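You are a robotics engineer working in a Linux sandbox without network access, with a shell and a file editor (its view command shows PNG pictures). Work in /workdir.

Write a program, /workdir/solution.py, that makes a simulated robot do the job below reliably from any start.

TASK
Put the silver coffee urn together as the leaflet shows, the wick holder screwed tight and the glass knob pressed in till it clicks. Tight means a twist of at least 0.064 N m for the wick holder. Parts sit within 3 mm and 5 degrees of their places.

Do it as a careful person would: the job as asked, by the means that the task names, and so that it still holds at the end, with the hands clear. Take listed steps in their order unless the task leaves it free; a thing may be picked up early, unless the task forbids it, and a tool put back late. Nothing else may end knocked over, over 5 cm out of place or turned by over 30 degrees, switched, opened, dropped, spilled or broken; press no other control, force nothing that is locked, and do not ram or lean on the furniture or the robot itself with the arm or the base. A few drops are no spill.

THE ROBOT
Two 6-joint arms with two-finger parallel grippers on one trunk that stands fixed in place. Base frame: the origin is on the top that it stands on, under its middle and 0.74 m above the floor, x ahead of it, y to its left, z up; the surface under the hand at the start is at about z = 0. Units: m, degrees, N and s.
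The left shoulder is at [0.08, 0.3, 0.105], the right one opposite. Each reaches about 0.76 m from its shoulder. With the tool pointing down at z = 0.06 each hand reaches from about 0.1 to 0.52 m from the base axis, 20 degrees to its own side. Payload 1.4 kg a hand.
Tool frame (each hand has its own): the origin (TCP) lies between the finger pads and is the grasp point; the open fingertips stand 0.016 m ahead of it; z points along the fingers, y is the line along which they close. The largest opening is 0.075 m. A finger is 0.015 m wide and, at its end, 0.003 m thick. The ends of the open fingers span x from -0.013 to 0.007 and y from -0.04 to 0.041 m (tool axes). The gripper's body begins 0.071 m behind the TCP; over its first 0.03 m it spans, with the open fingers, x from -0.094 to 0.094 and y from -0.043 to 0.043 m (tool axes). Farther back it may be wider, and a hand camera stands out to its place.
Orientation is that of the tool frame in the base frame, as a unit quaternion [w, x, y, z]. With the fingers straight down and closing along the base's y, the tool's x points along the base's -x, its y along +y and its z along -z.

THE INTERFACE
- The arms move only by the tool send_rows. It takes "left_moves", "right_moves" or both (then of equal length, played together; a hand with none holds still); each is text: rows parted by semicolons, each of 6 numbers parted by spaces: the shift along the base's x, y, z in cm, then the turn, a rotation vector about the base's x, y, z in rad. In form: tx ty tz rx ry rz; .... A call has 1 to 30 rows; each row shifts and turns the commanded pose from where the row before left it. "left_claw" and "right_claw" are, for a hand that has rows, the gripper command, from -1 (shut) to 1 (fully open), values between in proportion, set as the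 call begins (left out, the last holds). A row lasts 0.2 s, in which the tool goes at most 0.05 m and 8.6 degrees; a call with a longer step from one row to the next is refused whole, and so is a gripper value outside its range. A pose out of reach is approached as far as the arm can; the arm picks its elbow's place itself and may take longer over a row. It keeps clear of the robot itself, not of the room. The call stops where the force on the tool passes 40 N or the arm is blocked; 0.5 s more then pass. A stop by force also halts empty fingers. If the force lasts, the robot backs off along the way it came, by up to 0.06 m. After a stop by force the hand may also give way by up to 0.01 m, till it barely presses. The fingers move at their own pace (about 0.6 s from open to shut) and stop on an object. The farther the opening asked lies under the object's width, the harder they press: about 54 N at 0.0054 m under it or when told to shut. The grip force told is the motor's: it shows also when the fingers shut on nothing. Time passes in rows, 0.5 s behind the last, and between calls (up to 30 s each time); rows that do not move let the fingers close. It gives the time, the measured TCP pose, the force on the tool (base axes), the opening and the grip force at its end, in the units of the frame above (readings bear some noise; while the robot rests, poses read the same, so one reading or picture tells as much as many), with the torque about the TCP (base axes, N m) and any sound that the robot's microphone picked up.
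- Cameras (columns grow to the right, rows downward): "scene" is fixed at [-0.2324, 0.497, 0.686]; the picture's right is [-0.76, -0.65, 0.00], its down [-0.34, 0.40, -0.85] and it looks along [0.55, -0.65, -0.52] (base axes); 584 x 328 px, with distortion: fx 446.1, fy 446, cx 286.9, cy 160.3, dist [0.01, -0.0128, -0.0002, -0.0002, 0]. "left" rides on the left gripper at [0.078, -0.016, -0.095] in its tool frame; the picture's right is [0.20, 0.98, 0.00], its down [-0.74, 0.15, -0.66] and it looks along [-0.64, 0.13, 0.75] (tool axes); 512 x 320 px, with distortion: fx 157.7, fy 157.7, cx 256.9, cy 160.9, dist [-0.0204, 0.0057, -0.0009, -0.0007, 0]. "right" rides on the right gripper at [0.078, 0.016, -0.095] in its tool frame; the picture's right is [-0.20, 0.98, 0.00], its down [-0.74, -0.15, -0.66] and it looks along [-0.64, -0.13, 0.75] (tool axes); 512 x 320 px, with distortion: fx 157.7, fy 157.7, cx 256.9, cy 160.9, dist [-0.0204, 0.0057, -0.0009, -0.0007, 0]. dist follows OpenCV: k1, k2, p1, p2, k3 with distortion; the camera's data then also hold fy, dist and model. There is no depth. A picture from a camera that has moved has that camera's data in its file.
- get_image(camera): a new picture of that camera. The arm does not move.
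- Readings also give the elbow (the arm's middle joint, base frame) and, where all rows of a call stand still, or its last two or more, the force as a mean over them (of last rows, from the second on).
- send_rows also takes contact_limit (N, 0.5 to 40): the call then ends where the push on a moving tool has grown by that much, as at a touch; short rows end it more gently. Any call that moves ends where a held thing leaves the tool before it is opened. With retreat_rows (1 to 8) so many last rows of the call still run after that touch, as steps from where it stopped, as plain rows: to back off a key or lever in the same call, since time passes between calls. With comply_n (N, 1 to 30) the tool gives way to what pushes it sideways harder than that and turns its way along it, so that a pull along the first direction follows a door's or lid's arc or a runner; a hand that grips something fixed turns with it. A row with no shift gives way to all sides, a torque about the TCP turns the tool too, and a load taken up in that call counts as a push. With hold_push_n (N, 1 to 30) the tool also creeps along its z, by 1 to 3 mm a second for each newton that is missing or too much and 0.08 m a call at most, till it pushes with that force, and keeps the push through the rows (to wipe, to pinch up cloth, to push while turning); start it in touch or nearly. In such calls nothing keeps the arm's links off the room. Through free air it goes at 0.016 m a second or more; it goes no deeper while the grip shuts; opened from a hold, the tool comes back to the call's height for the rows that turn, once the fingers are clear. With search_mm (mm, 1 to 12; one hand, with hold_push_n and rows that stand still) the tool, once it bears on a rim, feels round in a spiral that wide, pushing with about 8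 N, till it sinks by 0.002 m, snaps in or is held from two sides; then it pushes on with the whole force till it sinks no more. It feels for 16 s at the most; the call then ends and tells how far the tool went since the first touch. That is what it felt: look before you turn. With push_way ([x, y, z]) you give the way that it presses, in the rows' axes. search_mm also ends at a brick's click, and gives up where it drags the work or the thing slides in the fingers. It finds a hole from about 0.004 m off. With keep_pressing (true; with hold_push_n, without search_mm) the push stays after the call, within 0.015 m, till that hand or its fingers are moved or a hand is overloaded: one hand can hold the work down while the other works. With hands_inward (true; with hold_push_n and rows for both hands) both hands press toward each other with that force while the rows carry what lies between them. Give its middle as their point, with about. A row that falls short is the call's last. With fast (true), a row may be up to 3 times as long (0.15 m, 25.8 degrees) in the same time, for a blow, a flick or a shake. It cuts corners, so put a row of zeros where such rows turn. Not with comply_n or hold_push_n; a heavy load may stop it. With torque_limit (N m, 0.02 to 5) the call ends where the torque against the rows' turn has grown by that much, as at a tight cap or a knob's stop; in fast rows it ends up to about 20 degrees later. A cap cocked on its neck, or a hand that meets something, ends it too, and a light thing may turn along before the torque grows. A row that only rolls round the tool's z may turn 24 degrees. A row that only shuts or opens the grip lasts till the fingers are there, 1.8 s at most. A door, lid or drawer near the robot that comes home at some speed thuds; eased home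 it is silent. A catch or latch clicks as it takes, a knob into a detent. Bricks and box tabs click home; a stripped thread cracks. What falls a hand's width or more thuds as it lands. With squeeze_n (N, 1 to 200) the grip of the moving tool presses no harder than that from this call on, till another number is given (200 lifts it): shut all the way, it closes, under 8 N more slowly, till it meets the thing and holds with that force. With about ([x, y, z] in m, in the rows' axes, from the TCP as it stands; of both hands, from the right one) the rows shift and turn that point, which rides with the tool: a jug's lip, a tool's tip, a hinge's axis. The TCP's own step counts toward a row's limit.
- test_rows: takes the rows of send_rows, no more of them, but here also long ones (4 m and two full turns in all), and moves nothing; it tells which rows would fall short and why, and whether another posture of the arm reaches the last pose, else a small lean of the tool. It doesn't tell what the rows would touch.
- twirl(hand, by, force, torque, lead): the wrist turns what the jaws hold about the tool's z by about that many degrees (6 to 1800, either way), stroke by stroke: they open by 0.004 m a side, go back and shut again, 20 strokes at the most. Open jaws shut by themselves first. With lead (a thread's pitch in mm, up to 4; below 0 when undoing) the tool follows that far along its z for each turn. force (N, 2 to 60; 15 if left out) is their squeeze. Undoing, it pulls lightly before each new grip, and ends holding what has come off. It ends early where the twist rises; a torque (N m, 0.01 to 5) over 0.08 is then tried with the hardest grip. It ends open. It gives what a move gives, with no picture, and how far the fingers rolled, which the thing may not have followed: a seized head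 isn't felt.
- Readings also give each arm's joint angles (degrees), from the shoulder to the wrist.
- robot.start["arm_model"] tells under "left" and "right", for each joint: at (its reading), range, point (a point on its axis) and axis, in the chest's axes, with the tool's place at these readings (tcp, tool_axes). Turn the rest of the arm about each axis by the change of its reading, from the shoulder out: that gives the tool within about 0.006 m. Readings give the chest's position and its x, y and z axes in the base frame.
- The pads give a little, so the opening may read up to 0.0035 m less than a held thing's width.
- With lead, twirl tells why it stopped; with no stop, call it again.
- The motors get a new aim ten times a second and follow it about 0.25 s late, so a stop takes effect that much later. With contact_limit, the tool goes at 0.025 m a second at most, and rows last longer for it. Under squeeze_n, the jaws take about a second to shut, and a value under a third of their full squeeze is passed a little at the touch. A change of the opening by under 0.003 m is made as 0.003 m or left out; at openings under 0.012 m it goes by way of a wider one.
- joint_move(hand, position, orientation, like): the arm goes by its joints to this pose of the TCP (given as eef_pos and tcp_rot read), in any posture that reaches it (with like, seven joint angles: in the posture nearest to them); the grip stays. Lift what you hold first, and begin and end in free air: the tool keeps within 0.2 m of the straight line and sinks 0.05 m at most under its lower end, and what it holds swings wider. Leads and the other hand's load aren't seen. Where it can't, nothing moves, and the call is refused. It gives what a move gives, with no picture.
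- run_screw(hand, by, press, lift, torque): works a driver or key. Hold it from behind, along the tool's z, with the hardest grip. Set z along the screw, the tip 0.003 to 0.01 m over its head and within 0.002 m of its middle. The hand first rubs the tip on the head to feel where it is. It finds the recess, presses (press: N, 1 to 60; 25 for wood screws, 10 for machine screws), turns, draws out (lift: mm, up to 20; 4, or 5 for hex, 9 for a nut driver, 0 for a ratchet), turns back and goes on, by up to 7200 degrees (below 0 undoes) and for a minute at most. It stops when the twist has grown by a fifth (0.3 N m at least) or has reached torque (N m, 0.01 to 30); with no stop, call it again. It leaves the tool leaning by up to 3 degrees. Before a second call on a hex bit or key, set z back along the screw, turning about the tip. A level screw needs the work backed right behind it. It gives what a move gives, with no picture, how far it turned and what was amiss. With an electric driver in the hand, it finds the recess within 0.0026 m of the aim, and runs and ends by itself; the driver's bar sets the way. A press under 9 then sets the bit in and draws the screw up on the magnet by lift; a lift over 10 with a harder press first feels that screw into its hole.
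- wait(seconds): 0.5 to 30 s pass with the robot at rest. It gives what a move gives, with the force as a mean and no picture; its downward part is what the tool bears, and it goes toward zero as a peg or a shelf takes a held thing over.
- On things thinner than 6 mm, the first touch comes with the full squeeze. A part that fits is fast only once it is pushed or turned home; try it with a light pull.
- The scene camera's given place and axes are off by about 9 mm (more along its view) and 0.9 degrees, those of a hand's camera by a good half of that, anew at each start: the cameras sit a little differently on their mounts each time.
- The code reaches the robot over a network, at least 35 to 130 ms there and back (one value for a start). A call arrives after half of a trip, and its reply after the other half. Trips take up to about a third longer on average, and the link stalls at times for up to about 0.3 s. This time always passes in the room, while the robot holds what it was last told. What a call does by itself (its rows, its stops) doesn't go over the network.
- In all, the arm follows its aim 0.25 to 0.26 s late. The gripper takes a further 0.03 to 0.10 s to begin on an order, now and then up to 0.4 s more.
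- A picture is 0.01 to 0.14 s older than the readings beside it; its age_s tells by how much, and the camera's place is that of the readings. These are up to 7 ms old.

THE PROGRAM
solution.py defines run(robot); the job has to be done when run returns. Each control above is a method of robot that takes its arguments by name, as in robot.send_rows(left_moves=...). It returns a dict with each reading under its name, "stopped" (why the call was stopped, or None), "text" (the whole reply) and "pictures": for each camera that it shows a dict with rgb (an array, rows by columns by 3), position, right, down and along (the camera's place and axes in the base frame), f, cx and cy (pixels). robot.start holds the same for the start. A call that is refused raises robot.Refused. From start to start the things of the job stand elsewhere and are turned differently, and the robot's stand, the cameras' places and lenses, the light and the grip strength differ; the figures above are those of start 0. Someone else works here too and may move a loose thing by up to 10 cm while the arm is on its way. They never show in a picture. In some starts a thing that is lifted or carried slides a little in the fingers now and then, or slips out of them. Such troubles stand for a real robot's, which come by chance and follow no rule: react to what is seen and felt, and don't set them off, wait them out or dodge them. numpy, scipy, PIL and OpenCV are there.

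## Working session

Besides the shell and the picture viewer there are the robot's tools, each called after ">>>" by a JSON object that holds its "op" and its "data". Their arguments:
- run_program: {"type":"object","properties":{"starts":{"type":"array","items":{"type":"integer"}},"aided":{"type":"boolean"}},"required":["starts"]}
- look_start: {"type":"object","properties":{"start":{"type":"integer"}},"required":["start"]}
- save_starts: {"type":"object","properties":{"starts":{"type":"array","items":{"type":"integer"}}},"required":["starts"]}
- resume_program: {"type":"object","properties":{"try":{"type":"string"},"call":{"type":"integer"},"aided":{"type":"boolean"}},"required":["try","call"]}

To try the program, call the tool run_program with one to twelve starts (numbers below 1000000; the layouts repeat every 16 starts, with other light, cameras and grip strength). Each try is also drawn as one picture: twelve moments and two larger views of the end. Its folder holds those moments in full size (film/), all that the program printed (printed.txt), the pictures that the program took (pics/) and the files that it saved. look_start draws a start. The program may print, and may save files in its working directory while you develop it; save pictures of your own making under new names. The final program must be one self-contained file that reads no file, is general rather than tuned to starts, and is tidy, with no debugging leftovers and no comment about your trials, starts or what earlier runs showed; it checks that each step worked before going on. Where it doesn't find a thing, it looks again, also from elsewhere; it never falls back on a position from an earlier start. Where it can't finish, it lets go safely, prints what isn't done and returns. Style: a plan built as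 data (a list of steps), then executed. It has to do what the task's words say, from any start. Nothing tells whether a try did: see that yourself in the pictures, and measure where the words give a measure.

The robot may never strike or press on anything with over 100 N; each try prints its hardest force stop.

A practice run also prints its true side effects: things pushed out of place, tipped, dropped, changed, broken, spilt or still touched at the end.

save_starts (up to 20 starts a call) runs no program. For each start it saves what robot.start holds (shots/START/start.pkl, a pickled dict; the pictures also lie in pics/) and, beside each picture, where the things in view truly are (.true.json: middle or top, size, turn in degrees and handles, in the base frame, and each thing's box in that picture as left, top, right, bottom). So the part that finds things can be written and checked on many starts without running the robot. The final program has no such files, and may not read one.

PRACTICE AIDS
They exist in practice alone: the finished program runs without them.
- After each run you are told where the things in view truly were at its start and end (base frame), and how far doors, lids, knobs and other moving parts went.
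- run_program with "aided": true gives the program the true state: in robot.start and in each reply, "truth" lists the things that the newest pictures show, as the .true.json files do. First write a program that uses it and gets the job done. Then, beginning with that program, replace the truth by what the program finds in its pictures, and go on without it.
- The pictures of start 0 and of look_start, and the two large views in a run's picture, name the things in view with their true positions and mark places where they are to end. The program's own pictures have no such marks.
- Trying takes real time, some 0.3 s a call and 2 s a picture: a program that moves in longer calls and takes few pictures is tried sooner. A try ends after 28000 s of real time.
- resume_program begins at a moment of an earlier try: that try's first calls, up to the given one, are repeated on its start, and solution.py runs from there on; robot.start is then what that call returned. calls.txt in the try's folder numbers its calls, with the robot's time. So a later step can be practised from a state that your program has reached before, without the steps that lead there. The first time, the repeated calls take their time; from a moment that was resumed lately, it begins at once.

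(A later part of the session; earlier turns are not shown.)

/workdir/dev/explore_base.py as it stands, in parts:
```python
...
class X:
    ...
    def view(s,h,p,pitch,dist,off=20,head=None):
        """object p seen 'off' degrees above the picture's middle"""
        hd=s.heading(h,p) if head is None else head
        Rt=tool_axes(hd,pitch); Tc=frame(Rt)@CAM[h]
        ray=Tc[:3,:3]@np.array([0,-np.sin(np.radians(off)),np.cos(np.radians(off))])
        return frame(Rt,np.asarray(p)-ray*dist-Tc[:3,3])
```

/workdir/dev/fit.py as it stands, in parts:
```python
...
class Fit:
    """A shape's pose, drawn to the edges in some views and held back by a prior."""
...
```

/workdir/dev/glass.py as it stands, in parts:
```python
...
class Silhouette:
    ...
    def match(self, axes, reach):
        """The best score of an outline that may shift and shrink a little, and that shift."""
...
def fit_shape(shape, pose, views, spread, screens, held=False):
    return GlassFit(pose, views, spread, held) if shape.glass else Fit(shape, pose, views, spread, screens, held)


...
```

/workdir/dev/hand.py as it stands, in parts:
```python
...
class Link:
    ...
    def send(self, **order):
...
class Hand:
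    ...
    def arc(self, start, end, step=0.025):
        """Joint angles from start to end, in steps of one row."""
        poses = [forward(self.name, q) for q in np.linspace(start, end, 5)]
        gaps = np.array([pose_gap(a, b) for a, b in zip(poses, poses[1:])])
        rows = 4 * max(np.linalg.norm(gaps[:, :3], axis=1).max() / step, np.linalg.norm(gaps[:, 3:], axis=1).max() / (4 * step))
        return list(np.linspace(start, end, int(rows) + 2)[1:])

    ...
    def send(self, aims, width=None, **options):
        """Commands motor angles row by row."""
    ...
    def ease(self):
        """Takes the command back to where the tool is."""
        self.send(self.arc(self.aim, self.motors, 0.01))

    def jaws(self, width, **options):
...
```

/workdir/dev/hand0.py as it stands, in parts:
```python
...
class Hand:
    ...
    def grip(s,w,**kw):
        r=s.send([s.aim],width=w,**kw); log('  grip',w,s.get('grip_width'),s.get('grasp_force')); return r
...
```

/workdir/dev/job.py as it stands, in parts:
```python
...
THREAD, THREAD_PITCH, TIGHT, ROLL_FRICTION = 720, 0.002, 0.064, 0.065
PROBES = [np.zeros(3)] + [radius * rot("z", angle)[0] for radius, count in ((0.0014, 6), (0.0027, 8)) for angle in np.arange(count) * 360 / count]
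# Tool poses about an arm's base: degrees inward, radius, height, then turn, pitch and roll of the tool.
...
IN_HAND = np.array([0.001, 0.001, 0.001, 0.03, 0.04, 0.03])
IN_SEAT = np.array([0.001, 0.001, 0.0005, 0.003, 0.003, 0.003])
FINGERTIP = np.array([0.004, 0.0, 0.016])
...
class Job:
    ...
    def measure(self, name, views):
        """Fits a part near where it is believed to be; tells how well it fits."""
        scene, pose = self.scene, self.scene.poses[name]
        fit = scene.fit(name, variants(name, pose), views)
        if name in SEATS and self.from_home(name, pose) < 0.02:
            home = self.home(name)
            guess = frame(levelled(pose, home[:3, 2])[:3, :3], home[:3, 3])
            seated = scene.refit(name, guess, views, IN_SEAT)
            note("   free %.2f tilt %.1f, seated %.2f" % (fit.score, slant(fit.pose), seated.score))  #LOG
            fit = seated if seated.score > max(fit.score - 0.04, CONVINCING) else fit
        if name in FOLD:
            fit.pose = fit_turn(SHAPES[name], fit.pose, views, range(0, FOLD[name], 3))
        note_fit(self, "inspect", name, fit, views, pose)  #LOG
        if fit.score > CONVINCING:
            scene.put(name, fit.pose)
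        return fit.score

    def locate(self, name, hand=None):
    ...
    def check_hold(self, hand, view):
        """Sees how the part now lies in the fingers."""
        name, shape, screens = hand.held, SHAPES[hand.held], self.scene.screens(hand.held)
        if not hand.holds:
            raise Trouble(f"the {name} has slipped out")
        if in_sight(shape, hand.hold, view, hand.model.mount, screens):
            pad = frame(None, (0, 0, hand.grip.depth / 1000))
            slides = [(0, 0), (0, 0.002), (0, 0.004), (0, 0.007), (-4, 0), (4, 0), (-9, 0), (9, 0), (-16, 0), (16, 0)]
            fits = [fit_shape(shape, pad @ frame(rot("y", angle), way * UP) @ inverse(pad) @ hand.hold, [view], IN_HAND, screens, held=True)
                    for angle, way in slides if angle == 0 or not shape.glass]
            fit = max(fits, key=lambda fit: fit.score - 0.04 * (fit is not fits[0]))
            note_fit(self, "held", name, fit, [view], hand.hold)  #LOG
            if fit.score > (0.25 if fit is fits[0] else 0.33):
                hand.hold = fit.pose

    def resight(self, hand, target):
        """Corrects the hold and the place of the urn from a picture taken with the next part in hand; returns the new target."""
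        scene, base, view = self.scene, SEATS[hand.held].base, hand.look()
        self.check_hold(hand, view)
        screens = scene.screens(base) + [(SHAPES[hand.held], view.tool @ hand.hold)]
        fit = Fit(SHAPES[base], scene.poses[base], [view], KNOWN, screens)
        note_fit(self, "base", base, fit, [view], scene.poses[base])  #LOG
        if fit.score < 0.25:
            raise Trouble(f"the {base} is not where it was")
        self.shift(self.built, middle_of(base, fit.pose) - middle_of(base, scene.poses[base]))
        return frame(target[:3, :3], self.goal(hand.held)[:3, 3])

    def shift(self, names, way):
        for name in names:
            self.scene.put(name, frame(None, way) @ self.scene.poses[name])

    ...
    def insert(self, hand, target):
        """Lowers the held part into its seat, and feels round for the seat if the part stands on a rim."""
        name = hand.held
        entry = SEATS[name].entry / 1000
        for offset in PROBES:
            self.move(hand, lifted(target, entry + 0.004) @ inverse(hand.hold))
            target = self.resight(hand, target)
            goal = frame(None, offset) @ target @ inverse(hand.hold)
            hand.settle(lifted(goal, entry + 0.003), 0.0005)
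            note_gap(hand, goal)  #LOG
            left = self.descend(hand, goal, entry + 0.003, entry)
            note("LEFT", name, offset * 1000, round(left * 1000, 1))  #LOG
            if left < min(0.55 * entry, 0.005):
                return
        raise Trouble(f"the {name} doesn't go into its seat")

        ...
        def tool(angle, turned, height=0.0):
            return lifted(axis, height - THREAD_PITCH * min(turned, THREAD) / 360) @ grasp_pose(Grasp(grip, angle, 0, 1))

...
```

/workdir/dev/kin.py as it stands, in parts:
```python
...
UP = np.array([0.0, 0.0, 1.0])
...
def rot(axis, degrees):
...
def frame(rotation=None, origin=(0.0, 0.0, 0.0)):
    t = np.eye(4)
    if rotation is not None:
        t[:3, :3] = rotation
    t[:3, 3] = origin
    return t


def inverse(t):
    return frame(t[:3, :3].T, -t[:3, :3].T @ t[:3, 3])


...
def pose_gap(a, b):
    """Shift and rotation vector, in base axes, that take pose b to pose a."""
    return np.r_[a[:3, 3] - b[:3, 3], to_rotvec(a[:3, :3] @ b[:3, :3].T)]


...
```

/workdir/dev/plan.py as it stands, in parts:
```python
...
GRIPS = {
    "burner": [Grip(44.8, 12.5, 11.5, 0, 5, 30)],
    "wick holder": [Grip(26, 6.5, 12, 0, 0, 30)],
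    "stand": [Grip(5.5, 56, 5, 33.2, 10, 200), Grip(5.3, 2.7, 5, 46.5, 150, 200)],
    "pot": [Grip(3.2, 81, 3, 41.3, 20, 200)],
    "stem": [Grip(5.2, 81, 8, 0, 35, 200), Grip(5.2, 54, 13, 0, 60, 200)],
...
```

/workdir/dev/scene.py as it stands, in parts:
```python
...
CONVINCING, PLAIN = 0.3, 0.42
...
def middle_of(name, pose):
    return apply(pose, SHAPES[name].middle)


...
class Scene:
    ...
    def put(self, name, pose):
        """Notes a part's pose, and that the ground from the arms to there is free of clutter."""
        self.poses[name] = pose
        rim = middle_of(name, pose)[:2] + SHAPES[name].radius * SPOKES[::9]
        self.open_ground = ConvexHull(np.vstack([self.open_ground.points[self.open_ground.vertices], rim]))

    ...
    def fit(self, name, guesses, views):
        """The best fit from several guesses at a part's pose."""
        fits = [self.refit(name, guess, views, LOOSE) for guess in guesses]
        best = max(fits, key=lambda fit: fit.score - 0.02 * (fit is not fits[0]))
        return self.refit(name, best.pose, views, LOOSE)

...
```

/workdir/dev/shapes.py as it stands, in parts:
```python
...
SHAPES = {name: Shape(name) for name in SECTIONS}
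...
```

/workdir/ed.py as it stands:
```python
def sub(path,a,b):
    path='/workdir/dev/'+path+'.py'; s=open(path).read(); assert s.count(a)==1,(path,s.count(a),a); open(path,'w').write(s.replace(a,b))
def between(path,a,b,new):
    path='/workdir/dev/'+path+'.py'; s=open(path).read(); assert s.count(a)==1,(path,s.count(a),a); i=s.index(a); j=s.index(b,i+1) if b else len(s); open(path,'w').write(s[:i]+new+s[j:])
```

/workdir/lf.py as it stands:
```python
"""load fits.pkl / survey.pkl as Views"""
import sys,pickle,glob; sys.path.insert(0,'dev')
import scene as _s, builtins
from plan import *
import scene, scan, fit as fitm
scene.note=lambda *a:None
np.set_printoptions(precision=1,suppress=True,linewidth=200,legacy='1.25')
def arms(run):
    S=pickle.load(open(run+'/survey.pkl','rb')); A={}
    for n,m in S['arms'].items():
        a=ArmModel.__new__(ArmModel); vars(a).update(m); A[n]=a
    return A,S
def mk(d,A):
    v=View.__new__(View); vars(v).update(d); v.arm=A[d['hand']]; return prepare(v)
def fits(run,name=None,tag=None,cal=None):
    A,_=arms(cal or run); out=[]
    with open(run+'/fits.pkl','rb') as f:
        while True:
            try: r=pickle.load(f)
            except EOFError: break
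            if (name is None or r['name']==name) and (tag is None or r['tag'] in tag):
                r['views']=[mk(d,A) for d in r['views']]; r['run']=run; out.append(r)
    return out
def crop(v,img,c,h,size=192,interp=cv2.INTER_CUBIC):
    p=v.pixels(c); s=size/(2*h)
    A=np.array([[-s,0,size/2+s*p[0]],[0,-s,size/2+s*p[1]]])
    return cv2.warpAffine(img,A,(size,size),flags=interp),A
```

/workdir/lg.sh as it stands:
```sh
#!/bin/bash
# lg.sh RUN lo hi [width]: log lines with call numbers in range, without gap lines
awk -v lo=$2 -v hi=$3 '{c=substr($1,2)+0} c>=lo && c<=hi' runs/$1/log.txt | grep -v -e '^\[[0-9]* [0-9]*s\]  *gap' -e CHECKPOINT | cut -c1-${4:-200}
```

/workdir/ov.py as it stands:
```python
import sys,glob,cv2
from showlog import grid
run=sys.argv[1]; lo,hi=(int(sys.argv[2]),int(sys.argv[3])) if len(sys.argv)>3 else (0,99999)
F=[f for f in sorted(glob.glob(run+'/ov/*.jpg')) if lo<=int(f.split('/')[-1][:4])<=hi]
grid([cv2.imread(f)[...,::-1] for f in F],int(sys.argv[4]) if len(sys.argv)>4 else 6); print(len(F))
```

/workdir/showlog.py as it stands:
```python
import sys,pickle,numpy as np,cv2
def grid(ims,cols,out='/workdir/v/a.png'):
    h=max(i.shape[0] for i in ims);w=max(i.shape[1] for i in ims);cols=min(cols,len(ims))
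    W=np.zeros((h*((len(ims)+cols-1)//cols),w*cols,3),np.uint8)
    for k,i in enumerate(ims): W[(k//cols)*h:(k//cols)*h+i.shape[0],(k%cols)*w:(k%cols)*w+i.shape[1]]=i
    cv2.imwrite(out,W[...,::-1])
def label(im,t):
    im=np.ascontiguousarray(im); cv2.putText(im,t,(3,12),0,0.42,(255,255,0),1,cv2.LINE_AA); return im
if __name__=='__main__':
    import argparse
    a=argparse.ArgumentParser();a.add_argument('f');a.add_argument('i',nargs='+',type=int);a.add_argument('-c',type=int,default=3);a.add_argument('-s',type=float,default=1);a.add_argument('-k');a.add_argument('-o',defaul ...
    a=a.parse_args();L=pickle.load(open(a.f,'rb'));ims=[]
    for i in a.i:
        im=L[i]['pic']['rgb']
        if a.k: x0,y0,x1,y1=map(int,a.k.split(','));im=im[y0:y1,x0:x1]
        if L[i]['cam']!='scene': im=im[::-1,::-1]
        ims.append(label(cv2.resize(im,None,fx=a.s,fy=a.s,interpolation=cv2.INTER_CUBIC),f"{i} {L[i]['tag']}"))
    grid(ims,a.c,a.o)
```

```bash
cd /workdir && ./lg.sh 026_start106 96 180 170 | sed -E 's/yaw.*//' | head -14; ./lg.sh 026_start103 100 600 150 | sed -E 's/yaw.*//' | grep -v -e "held" -e "base" | head -60
```

```text
[96 120s] inspect burner score 0.34 [52. 11.] at [ 216.9 -151.1 3.2] tilt 0.3 moved [ 1.9 -1. -1.6] [-0.6 -1. -1.3] true@96 [ 228. -173. 23.] 
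[96 120s] search burner False [0.3, 0.3, 0.28, 0.23] 1.0 0.3 [ 240.2 -168.4 3.4] 1.4
[96 120s] search burner True [0.3, 0.35, 0.27, 0.34, 0.21, 0.25, 0.21, 0.28, 0.23, 0.27, 0.21, 0.22, 0.23, 0.35, 0.27] 1.0 0.36 [ 236.1 -173.9 11.6] 91.3
[104 120s] grasp burner right 44.8 pitch 0 [ 34.3 -2.3 129.8 52.1 -0. -53.9]
[108 137s] hover burner score 0.04 [4.] at [ 217.5 -150.4 3.2] tilt 0.2 moved [ 0.5 0.7 -0.1] [-0. -0. -0.] true@108 [ 228. -173. 23.] 
[108 137s] TROUBLE place burner the burner is not where it was
[109 137s]   true@109 [ 228. -173. 23.] 
[120 145s] inspect burner score 0.09 [ 7. 10.] at [ 216.3 -146.8 0.4] tilt 10.3 moved [-0.6 4.4 -2.8] [3.5 9.5 1.1] true@120 [ 228. -173. 23.] 
[120 145s] search burner False [0.54, 0.54, 0.53, 0.29] 1.0 0.54 [ 239.4 -169.2 4.5] 0.7
[128 151s] inspect burner score 0.54 [48. 55.] at [ 239.3 -169.3 4.4] tilt 1.0 moved [-0.1 -0.1 -0.1] [ 0.3 -0. -0.1] true@128 [ 228. -173. 23.] 
[137 151s] grasp burner right 44.8 pitch 0 [ 27.2 -0.4 127.8 52.2 0.7 -48.7]
[141 160s] hover burner score 0.52 [52.] at [ 239.4 -169.6 4.5] tilt 0.6 moved [ 0.1 -0.3 0.2] [-0.3 -0.2 0. ] true@141 [ 228. -173. 23.] 
[146 169s] held burner score 0.49 [49.] at [-1.1 -0.1 23.4] tilt 178.9 moved [-0.3 -0.1 0.2] [ 0.6 -0.9 0. ] 
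[147 169s] placing burner 3.37 tilt 0 [ 237.2 -339.3 4.1] [ -7.7 -5.4 132.7 53.3 0.3 18.7]
[125 120s] grasp burner left 44.8 pitch -15 [-31.9 -11.7 137.5 54.3 3.2 25. ]
[132 138s] hover burner score 0.49 [49.] at [193.8 207.6 5.9] tilt 16.3 moved [ 0.1 -0.1 -0. ] [-0.2 0.3 -0. ] true@132 [189. 207. 20.] 
[137 144s] placing burner 1.43 tilt 0 [317.2 89.1 4.3] [-28.4 36.5 83.2 74.4 -11.5 38. ]
[140 147s]   true@140 [193. 204. 22.] 
[148 153s] inspect burner score 0.06 [8. 4.] at [238.9 161.8 11.5] tilt 7.8 moved [4.2 0.1 7.2] [-2.5 -7.4 -0.2] true@148 [193. 204. 22.] 
[148 153s] search burner False [0.32, 0.28, 0.24, 0.21, 0.12] 1.0 0.44 [198.9 204.7 7.6] 19.8
[148 153s] search burner True [0.45, 0.45, 0.35, 0.35, 0.31, 0.26, 0.3, 0.33, 0.39, 0.37, 0.29, 0.32, 0.33, 0.38, 0.31] 1.0 0.46 [193.4 204.6 23. ] 16
[160 166s] inspect burner score 0.43 [27. 54.] at [193.6 204.1 23.1] tilt 161.8 moved [ 0.1 -0.4 0.1] [1.1 1.2 9.4] true@160 [193. 204. 22.] 
[160 166s] search burner False [0.26, 0.25] 1.0 0.27 [200.9 207.3 3.8] 2.6
[160 166s] search burner True [0.38, 0.32, 0.35, 0.44, 0.39, 0.39, 0.44, 0.43, 0.28, 0.38, 0.31, 0.26, 0.3, 0.33, 0.37] 1.0 0.44 [193.5 204.1 23.1] 16
[169 166s] grasp burner left 44.8 pitch 135 [-14.1 14.3 124.3 65.3 -12.6 26.4]
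[173 180s] hover burner score 0.42 [42.] at [193.3 204. 23.2] tilt 161.7 moved [-0.3 -0.2 0. ] [-0.1 -0.1 -0. ] true@173 [193. 204. 22.] 
[179 189s] placing burner 27.72 tilt 91 [ 249. -130.5 28.7] [-76. 34.9 84. 43.4 42. 64.4]
[277 235s] search lid False [0.73, 0.36, 0.21, 0.25, 0.23] 1.0 0.73 [324.3 -97.7 6.5] 1.4
[277 235s] WATCH lid [340.3 -71.7 21.7] [324.7 -97.7 22.9] 0.73
[277 235s] inspect burner score 0.29 [37. 19.] at [ 243.9 -137.2 25.9] tilt 83.7 moved [-4.6 -5.8 -0. ] [ 2.5 -7.3 -5.7] true@277 [ 248. -138. 29.] ya
[277 235s] search burner False [0.2, 0.12, 0.08, 0.05] 1.0 0.2 [ 250. -139.4 3.2] 7.5
[277 235s] search burner True [0.33, 0.31, 0.33, 0.27, 0.32, 0.22, 0.18, 0.21, 0.17, 0.21, 0.2, 0.22, 0.2, 0.19, 0.19] 1.0 0.33 [ 243.5 -136.4 26.3] 8
[294 257s] search burner False [0.17, 0.11, 0.07, 0.11] 1.0 0.25 [ 246.5 -140.1 20.1] 18.7
[294 257s] search burner True [0.43, 0.44, 0.26, 0.28, 0.3, 0.43, 0.3, 0.27, 0.28, 0.26, 0.27, 0.43, 0.28, 0.26, 0.3] 1.0 0.43 [ 260.5 -141.3 25.3] 94
[304 280s] inspect burner score 0.41 [38. 39.] at [ 259.4 -139.7 29.4] tilt 96.9 moved [-1.1 1.6 4. ] [-11. 0.1 2.2] true@304 [ 248. -138. 29.] 
[304 280s] search burner False [0.1, 0.09] 0.56 0.09 [ 272.4 -143.1 -1.2] 12.4
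[304 280s] search burner True [0.41, 0.21, 0.41, 0.22, 0.21, 0.19, 0.23, 0.18, 0.18, 0.26, 0.18, 0.28, 0.19, 0.2, 0.2] 1.0 0.41 [ 259.4 -139.7 29.3] 9
[392 305s] inspect burner score 0.50 [47. 47.] at [ 259.5 -140.8 28.1] tilt 95.6 moved [ 0.1 -1. -1.3] [ 0.5 1.3 -3.9] true@392 [ 248. -138. 29.] 
[405 305s] grasp burner right 44.8 pitch 55 [ 78.3 -2.4 145.4 38.9 -40.6 87.1]
[411 318s] hover burner score 0.37 [37.] at [ 260. -140.6 28.3] tilt 95.0 moved [0.6 0.1 0.2] [0.1 0.5 0.4] true@411 [ 248. -138. 29.] 
[417 326s] placing burner 5.46 tilt 11 [ 278.2 -165.7 11.2] [ 9.9 -7.6 137.4 42.5 44.4 79.2]
[456 368s] inspect burner score 0.43 [39. 43.] at [ 276.5 -167.8 7.2] tilt 5.8 moved [-1.4 -3.4 1.4] [ 6. 4.5 -9.9] true@456 [ 281. -167. 23.] 
[456 368s] search burner False [0.52, 0.45] 1.0 0.52 [ 277.2 -167.4 6.3] 0.7
[464 374s] inspect burner score 0.50 [50. 45.] at [ 277.5 -167.1 6.4] tilt 0.9 moved [0.3 0.3 0.1] [ 0.5 0.2 16.6] true@464 [ 281. -167. 23.] 
[471 374s] grasp burner right 44.8 pitch 5 [ 34.5 4. 121.5 50.9 3.3 32.3]
[475 383s] hover burner score 0.57 [57.] at [ 277.8 -167.4 5.9] tilt 0.9 moved [ 0.3 -0.3 -0.6] [ 0.2 -0.2 -0. ] true@475 [ 281. -167. 23.] 
[481 392s] placing burner 3.26 tilt 0 [317.2 89.1 4.3] [ 55.6 53.2 48.3 74. -2.2 -23.6]
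[497 427s] LEFT burner [0. 0. 0.] -1.4
[508 437s]  free 0.57 tilt 1.6, seated 0.57
[508 437s] inspect burner score 0.57 [53. 54.] at [316.1 89.5 5. ] tilt 1.6 moved [-1.7 -1.1 1.3] [-0.7 1.7 0. ] true@508 [318. 91. 23.] 
[508 437s] SEAT burner [-1. 0.2 0.3] tilt 0.0 true@508 [318. 91. 23.] 
[592 463s] inspect wick holder score 0.61 [57. 56.] at [358.6 226.5 4.7] tilt 1.7 moved [-0. 0.5 0. ] [ 1.4 -0.5 0. ] true@592 [358. 228. 19.] 
[596 463s] grasp wick holder left 26 pitch -5 [-19.1 25.6 98.5 61.9 2.2 -32.3]
[600 473s] hover wick holder score 0.60 [60.] at [357.8 226.5 4.5] tilt 1.6 moved [-0.8 0. -0.2] [ 0.1 -0.1 -0. ] true@600 [358. 228. 19.] 
```

```bash
cd /workdir && ./lg.sh 026_start110 470 545 170 | sed -E 's/yaw.*tilt/tilt/' | head -30; python3 ov.py runs/026_start110 480 530
```

```text
[508 594s] held basket score 0.13 [13.] at [ 9. -0.7 30. ] tilt 155.1 moved [ 0.3 -0.1 -0.1] [ 0.7 0.4 -0.3] 
[508 594s] base pot score 0.55 [55.] at [261.3 98.4 62.6] tilt 1.2 moved [ 0.1 -0.4 0.1] [-0. 0.2 -0. ] true@508 [280. 111. 107.] tilt 0
[510 597s] held basket score 0.20 [20.] at [12.5 -0.2 28.8] tilt 146.1 moved [ 3.8 0.5 -1.2] [-1.4 9.4 0.8] 
[510 597s] base pot score 0.57 [57.] at [261.3 98.4 62.5] tilt 1.3 moved [-0.1 0. -0.1] [-0.2 0.3 -0. ] true@510 [280. 111. 107.] tilt 0
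[519 624s] LEFT basket [0. 0. 0.] 15.0
[522 629s] held basket score 0.18 [18.] at [ 1.6 0.3 32.6] tilt 175.9 moved [-7.1 1. 2.6] [ -0.8 -20.3 0.1] 
[522 629s] base pot score 0.54 [54.] at [261.2 98.2 62.5] tilt 1.4 moved [-0.3 -0.3 -0. ] [-0.2 0.3 -0. ] true@522 [280. 111. 107.] tilt 0
[528 647s] LEFT basket [ 1.4 -0. 0. ] 14.9
[531 652s] held basket score 0.15 [15.] at [10.3 0.1 29.8] tilt 153.7 moved [ 1.6 0.7 -0.3] [-1.3 1.9 0.6] 
[531 652s] base pot score 0.56 [56.] at [260.9 98.2 62.5] tilt 1.4 moved [-0.6 -0.2 0. ] [-0.2 0.4 -0. ] true@531 [280. 111. 107.] tilt 0
[538 673s] LEFT basket [ 0.7 -1.2 0. ] 15.2
[541 678s] held basket score 0.18 [18.] at [12.6 0.1 28.4] tilt 146.4 moved [ 3.9 0.8 -1.7] [-1.8 9.2 1. ] 
[541 678s] base pot score 0.56 [56.] at [260.8 98.2 62.6] tilt 1.4 moved [-0.4 -0. 0.1] [-0.1 0.4 -0. ] true@541 [280. 111. 107.] tilt 0
6
```

View /workdir/v/a.png

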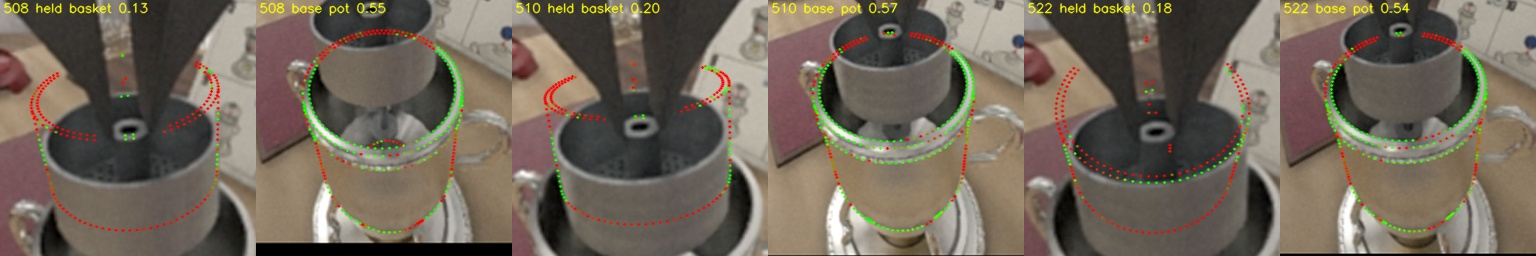

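```bash
cd /workdir && ./lg.sh 026_start110 440 507 170 | sed -E 's/yaw.*tilt/tilt/' | tail -8; cat > h8.py <<'E'
import re,glob,sys,numpy as np
for k in sys.argv[1:]:
  for f in sorted(glob.glob(f'runs/{k}_*/log.txt')):
    out=[]
    for l in open(f):
        m=re.match(r'\[(\d+) \d+s\] held (\w+)[ a-z]* score ([\d.]+)',l)
        if m and float(m[3])<0.32: out.append(f'{m[1]} {m[2][:4]} {m[3]}')
    if out: print(f[5:-8],' | '.join(out)[:200])
E
python3 h8.py 021 025 026
```

```text
[442 560s]  free 0.49 tilt 1.7, seated 0.49
[442 560s] inspect stem score 0.49 [53. 38.] at [261.5 98.9 67.9] tilt 1.0 moved [-0. -0.6 -0.3] [-1.1 1.3 0. ] true@442 [267. 102. 112.] tilt 0
[442 560s] SEAT stem [ 0.3 0.1 -0.2] tilt 0.0 true@442 [267. 102. 112.] tilt 0
[453 568s] inspect basket score 0.63 [69. 55.] at [183.5 -44.2 5.9] tilt 12.0 moved [ 1.8 -0.9 -0.6] [-1.9 -1.7 0.7] true@453 [188. -42. 22.] tilt 12
[457 568s] grasp basket right 13 pitch 25 [ 72.1 -12.2 138. 25.5 -8.2 10.8]
[461 576s] hover basket score 0.57 [57.] at [183.1 -42.9 5.9] tilt 11.6 moved [-0.4 1.3 -0. ] [0.6 0.4 0.1] true@461 [188. -42. 22.] tilt 12
[466 585s] held basket score 0.53 [53.] at [ 8.7 -0.7 30.1] tilt 155.6 moved [-0.2 -0.7 -0.7] [ 0.4 -0.5 -0.2] 
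[467 585s] placing basket 0.81 tilt 0 [262.7 99.3 108.1] [63.1 25. 70.9 59.5 1.4 3.2]
021_start43 421 stan 0.30
021_start47 588 pot 0.30
021_start52 514 pot 0.28 | 523 pot 0.31
021_start56 411 pot 0.30
025_start80 1183 knob 0.30
025_start83 914 knob 0.28 | 1080 knob 0.21 | 1146 knob 0.30 | 1173 knob 0.29
025_start85 850 knob 0.24
025_start86 314 pot 0.31 | 1002 knob 0.22 | 1004 knob 0.29
025_start89 348 pot 0.25 | 931 knob 0.28 | 1067 knob 0.24 | 1156 knob 0.19 | 1191 knob 0.30
025_start93 924 knob 0.22 | 1055 knob 0.30 | 1203 knob 0.25
026_start110 508 bask 0.13 | 510 bask 0.20 | 522 bask 0.18 | 531 bask 0.15 | 541 bask 0.18 | 550 bask 0.14 | 561 bask 0.17 | 572 bask 0.18 | 585 bask 0.15 | 594 bask 0.21 | 603 bask 0.17 | 616 bask 0.19 | 625 bask
026_start111 810 knob 0.21
026_start98 182 wick 0.30 | 188 wick 0.28 | 192 wick 0.27 | 196 wick 0.27 | 201 wick 0.27 | 205 wick 0.29 | 361 stan 0.30
```

```bash
cd /workdir && cat > t1.py <<'E'
from lf import *
from job import IN_HAND
for r in fits('runs/026_start110','basket',('held',))[:4]:
    v=r['views'][0]; shape=SHAPES['basket']; hold=r['before']
    screens=[(SHAPES[n],p) for n,p in r['poses'].items() if n!='basket']
    down=-v.tool[2,:3]
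    for lab,w in (('down',down),('z',UP)):
        out=[]
        for s in np.arange(0,0.022,0.003):
            f=Fit(shape,frame(None,s*w)@hold,[v],IN_HAND,screens,True); out.append((round(f.score,2),f))
        b=max(out,key=lambda o:o[0])[1]; g=pose_gap(b.pose,hold)
        print(r['call'],lab,[o[0] for o in out],g[:3]*1000,np.degrees(g[3:]),down)
E
python3 t1.py
```

```text
466 down [0.53, 0.49, 0.19, 0.15, 0.12, 0.06, 0.05, 0.05] [-0.2 -0.7 -0.7] [ 0.4 -0.5 -0.2] [0.4 0.2 0.9]
466 z [0.53, 0.48, 0.42, 0.22, 0.11, 0.1, 0.1, 0.1] [-0.2 -0.7 -0.7] [ 0.4 -0.5 -0.2] [0.4 0.2 0.9]
508 down [0.13, 0.1, 0.12, 0.17, 0.46, 0.5, 0.54, 0.42] [ 7.8 -0.  15. ] [-0.1  1.7  0.1] [ 0.4 -0.   0.9]
508 z [0.13, 0.12, 0.11, 0.11, 0.11, 0.12, 0.3, 0.37] [ 2.3 -1.2 21.9] [-0.   0.4  0. ] [ 0.4 -0.   0.9]
510 down [0.15, 0.14, 0.15, 0.27, 0.44, 0.5, 0.56, 0.41] [ 7.8  0.1 14.9] [-0.2  1.6  0.1] [ 0.4 -0.   0.9]
510 z [0.15, 0.14, 0.17, 0.16, 0.15, 0.2, 0.38, 0.33] [ 3.   1.3 18.1] [-2.  -0.6  0.9] [ 0.4 -0.   0.9]
522 down [0.13, 0.14, 0.12, 0.31, 0.43, 0.51, 0.51, 0.35] [ 8.2  0.6 14. ] [-0.9  2.6  0.5] [ 0.4 -0.   0.9]
522 z [0.13, 0.13, 0.13, 0.13, 0.1, 0.24, 0.33, 0.31] [ 2.9  1.6 17.9] [-2.7  0.1  1.3] [ 0.4 -0.   0.9]
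```

```bash
cd /workdir && cat > t2.py <<'E'
from lf import *
from job import IN_HAND
import sys
runs=sorted(glob.glob('runs/026_*'))[int(sys.argv[1])::2]
for run in runs:
  out=[]
  for r in fits(run,None,('held',)):
    name=r['name']; v=r['views'][0]; shape=SHAPES[name]; hold=r['before']
    if name=='basket' and r['call']>530 and '110' in run and r['call']<640: continue
    screens=[(SHAPES[n],p) for n,p in r['poses'].items() if n!=name]
    down=-v.tool[2,:3]*(1,0,1); pad=frame(None,(0,0,GRIPS[name][0].depth/1000))
    slips=[frame(None,w*down) for w in np.arange(0,0.022,0.003)]+[pad@frame(rot('y',a))@inverse(pad) for a in (-16,-9,-4,4,9,16) if not shape.glass]
    F=[fit_shape(shape,s@hold,[v],IN_HAND,screens,True) for s in slips]
    val=[f.score-0.04*(k>0)-0.005*np.sum((1000*(middle_of(name,f.pose)-middle_of(name,s@hold)))**2) for k,(f,s) in enumerate(zip(F,slips))]
    k=int(np.argmax(val)); g=pose_gap(F[k].pose,hold)
    if k or np.linalg.norm(g[:3])>0.0025: out.append(f"{r['call']} {name[:4]} k{k} {F[0].score:.2f}>{F[k].score:.2f} ({g[0]*1e3:.0f},{g[1]*1e3:.0f},{g[2]*1e3:.0f}) r{np.degrees(g[4]):.0f}")
  print(run[9:],' | '.join(out),flush=True)
E
(timeout 560 python3 t2.py 0 > /tmp/a0 & timeout 560 python3 t2.py 1 > /tmp/a1; wait; cat /tmp/a0 /tmp/a1 | cut -c1-420)
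```

```text
start100 106 burn k1 0.51>0.55 (-2,0,2) r-3 | 338 pot k0 0.34>0.34 (-3,-1,0) r-1
start103 136 burn k2 0.39>0.47 (-2,-0,4) r-3 | 178 burn k1 0.52>0.62 (-1,1,4) r-0 | 416 burn k3 0.36>0.50 (-5,-1,7) r0 | 717 stan k0 0.56>0.56 (-2,1,-0) r0 | 747 stan k11 0.38>0.42 (4,1,-1) r4 | 786 pot k0 0.34>0.34 (-3,0,1) r-1 | 805 pot k11 0.41>0.50 (3,-1,-1) r3
start106 381 pot k0 0.32>0.32 (-4,-0,1) r-2 | 385 pot k11 0.32>0.43 (3,0,-1) r3
start108 335 pot k0 0.39>0.39 (-3,-0,1) r-2 | 369 pot k0 0.43>0.43 (3,-0,1) r2 | 958 knob k1 0.44>0.54 (1,-0,3) r0
start110 116 burn k1 0.55>0.62 (-2,0,3) r-2 | 305 stan k9 0.32>0.43 (-6,-0,1) r-5 | 314 stan k11 0.42>0.58 (3,-1,-2) r4 | 347 pot k0 0.43>0.43 (-3,-1,1) r-1 | 508 bask k6 0.13>0.54 (8,-0,15) r2 | 510 bask k6 0.15>0.55 (8,0,15) r1 | 522 bask k6 0.13>0.51 (9,0,15) r4 | 645 bask k6 0.13>0.51 (8,1,15) r3 | 657 bask k5 0.14>0.53 (8,0,14) r2
start97 411 pot k10 0.37>0.42 (-5,-1,1) r-4
start102 352 pot k0 0.38>0.38 (-3,-1,0) r-1 | 773 knob k2 0.63>0.74 (-2,-0,4) r0 | 894 knob k1 0.54>0.64 (-0,-0,1) r0 | 926 knob k1 0.35>0.43 (1,0,3) r0 | 1323 knob k1 0.70>0.76 (-1,0,3) r0
start104 321 pot k10 0.36>0.37 (-4,-0,1) r-3 | 352 pot k11 0.48>0.56 (1,-1,-1) r2
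start107 159 wick k11 0.42>0.47 (1,-0,0) r3 | 267 stan k0 0.67>0.67 (-2,-1,1) r0 | 336 pot k0 0.40>0.40 (-3,-1,0) r-1
start109 151 burn k2 0.54>0.61 (-3,1,5) r2 | 157 burn k11 0.57>0.63 (1,-1,0) r2 | 411 pot k10 0.33>0.39 (-5,-1,2) r-4
start111 154 wick k11 0.44>0.50 (0,0,-0) r5 | 713 knob k2 0.50>0.62 (0,1,4) r0 | 890 knob k2 0.54>0.66 (-2,2,5) r0
start98 110 burn k1 0.47>0.52 (-1,0,3) r1 | 307 stan k10 0.23>0.39 (-4,1,0) r-3 | 901 knob k1 0.31>0.38 (1,1,3) r0
```

```bash
cd /workdir && sed -i 's/-0.005\*np.sum/-0*np.sum/; s/for run in runs:/for run in runs+sorted(glob.glob("runs\/025_*"))[int(sys.argv[1])::2]:/; s/^    if name==.basket. and/    if name=="knob": continue\n&/' t2.py && (timeout 560 python3 t2.py 0 > /tmp/a0 & timeout 560 python3 t2.py 1 > /tmp/a1; wait; cat /tmp/a0 /tmp/a1 | sed -E 's/[0-9]+ [a-z]+ k0 [^|]*\|?//g' | cut -c1-420)
```

```text
start100 106 burn k1 0.51>0.55 (-2,0,2) r-3 | 
start103 136 burn k2 0.39>0.47 (-2,-0,4) r-3 | 178 burn k1 0.52>0.62 (-1,1,4) r-0 | 416 burn k3 0.36>0.50 (-5,-1,7) r0 |  747 stan k11 0.38>0.42 (4,1,-1) r4 |  805 pot k11 0.41>0.50 (3,-1,-1) r3
start106  385 pot k11 0.32>0.43 (3,0,-1) r3
start108  
start110 116 burn k1 0.55>0.62 (-2,0,3) r-2 | 305 stan k9 0.32>0.43 (-6,-0,1) r-5 | 314 stan k11 0.42>0.58 (3,-1,-2) r4 |  508 bask k6 0.13>0.54 (8,-0,15) r2 | 510 bask k6 0.15>0.55 (8,0,15) r1 | 522 bask k6 0.13>0.51 (9,0,15) r4 | 645 bask k6 0.13>0.51 (8,1,15) r3 | 657 bask k5 0.14>0.53 (8,0,14) r2
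start97 372 stan k11 0.41>0.45 (3,-0,-1) r4 | 411 pot k10 0.37>0.42 (-5,-1,1) r-4 | 471 stem k1 0.57>0.62 (-0,1,3) r-1
start80 
start85 243 stan k10 0.34>0.42 (-5,-1,1) r-3 | 256 stan k11 0.36>0.47 (2,-1,-1) r4
start89 236 stan k10 0.32>0.36 (-5,1,3) r-4 | 307 stan k11 0.32>0.40 (4,1,-2) r5 |  
start92 237 stan k10 0.31>0.42 (-4,-2,1) r-3 | 
start102 
start104  352 pot k11 0.48>0.56 (1,-1,-1) r2
start107 159 wick k11 0.42>0.47 (1,-0,0) r3 |  
start109 151 burn k2 0.54>0.61 (-3,1,5) r2 | 157 burn k11 0.57>0.63 (1,-1,0) r2 | 411 pot k10 0.33>0.39 (-5,-1,2) r-4
start111 154 wick k11 0.44>0.50 (0,0,-0) r5
start98 110 burn k1 0.47>0.52 (-1,0,3) r1 | 307 stan k10 0.23>0.39 (-4,1,0) r-3
start83 175 wick k11 0.46>0.51 (1,-0,-0) r5 |  344 pot k11 0.42>0.50 (1,1,-0) r2 |  
start86  332 pot k11 0.35>0.44 (4,-2,-2) r4 | 
start90 112 burn k11 0.54>0.59 (0,-0,1) r5 | 261 stan k10 0.44>0.50 (-4,-0,1) r-2 |  412 pot k2 0.28>0.47 (6,-1,5) r2
start93 152 burn k11 0.53>0.58 (1,1,1) r3 | 284 stan k11 0.26>0.34 (2,2,-2) r3 | 313 stan k10 0.30>0.40 (-2,2,2) r-1 |  380 pot k11 0.39>0.44 (4,-0,-1) r3 | 513 bask k11 0.53>0.57 (0,-1,-0) r1
```

```bash
cd /workdir
python3 - <<'E'
from ed import *
between('job','            pad = frame(None, (0, 0, hand.grip.depth / 1000))','            fit = max(fits','''            pad, down = frame(None, hand.grip.depth / 1000 * UP), -view.tool[2, :3] * (1, 0, 1)
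            slips = [frame(None, way * down) for way in SLIDES] + [pad @ frame(rot("y", angle)) @ inverse(pad) for angle in SWINGS]
            guesses = [hand.hold] + [slip @ hand.hold for slip in slips if not shape.glass]
            fits = [fit_shape(shape, guess, [view], IN_HAND, screens, held=True) for guess in guesses]
''')
sub('job','IN_SEAT =','SLIDES, SWINGS = np.arange(0.003, 0.022, 0.003), (-16, -9, -4, 4, 9, 16)\nIN_SEAT =')
sub('job','((0.0014, 6), (0.0027, 8))','((0.0011, 6), (0.0022, 12))')
sub('job','def resight(self, hand, target):','def resight(self, hand, target, least=0.0):')
sub('job','''        self.shift(self.built, middle_of(base, fit.pose) - middle_of(base, scene.poses[base]))
''','''        way = middle_of(base, fit.pose) - middle_of(base, scene.poses[base])
        if np.linalg.norm(way) > least:
            self.shift(self.built, way)
''')
sub('job','''            target = self.resight(hand, target)
            goal''','''            target = self.resight(hand, target, 0.0015)
            goal''')
sub('job','''        if fit.score > CONVINCING:
            scene.put(name, fit.pose)
        return fit.score
''','''        score = min(fit.score, 2 * (fit.merits[-1] + 2) / (fit.sizes[-1] + 10)) if views else 0.0
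        if score > CONVINCING:
            scene.put(name, fit.pose)
        return score
''')
sub('job','"""Fits a part near where it is believed to be; tells how well it fits."""','"""Fits a part near where it is believed to be; tells how well it fits, and whether the last view still shows it there."""')
sub('hand','''        self.send(self.arc(self.aim, self.motors, 0.01))
''','''        with suppress(Trouble):
            self.send(self.arc(self.aim, self.motors, 0.01))
''')
sub('hand','"""Takes the command back to where the tool is."""','"""Takes the command back to where the tool is, which a stop does as well."""')
E
sed -n '/def check_hold/,/def shift/p' dev/job.py
```

```text
    def check_hold(self, hand, view):
        """Sees how the part now lies in the fingers."""
        name, shape, screens = hand.held, SHAPES[hand.held], self.scene.screens(hand.held)
        if not hand.holds:
            raise Trouble(f"the {name} has slipped out")
        if in_sight(shape, hand.hold, view, hand.model.mount, screens):
            pad, down = frame(None, hand.grip.depth / 1000 * UP), -view.tool[2, :3] * (1, 0, 1)
            slips = [frame(None, way * down) for way in SLIDES] + [pad @ frame(rot("y", angle)) @ inverse(pad) for angle in SWINGS]
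            guesses = [hand.hold] + [slip @ hand.hold for slip in slips if not shape.glass]
            fits = [fit_shape(shape, guess, [view], IN_HAND, screens, held=True) for guess in guesses]
            fit = max(fits, key=lambda fit: fit.score - 0.04 * (fit is not fits[0]))
            note_fit(self, "held", name, fit, [view], hand.hold)  #LOG
            if fit.score > (0.25 if fit is fits[0] else 0.33):
                hand.hold = fit.pose

    def resight(self, hand, target, least=0.0):
        """Corrects the hold and the place of the urn from a picture taken with the next part in hand; returns the new target."""
        scene, base, view = self.scene, SEATS[hand.held].base, hand.look()
        self.check_hold(hand, view)
        screens = scene.screens(base) + [(SHAPES[hand.held], view.tool @ hand.hold)]
        fit = Fit(SHAPES[base], scene.poses[base], [view], KNOWN, screens)
        note_fit(self, "base", base, fit, [view], scene.poses[base])  #LOG
        if fit.score < 0.25:
            raise Trouble(f"the {base} is not where it was")
        way = middle_of(base, fit.pose) - middle_of(base, scene.poses[base])
        if np.linalg.norm(way) > least:
            self.shift(self.built, way)
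        return frame(target[:3, :3], self.goal(hand.held)[:3, 3])

    def shift(self, names, way):
```

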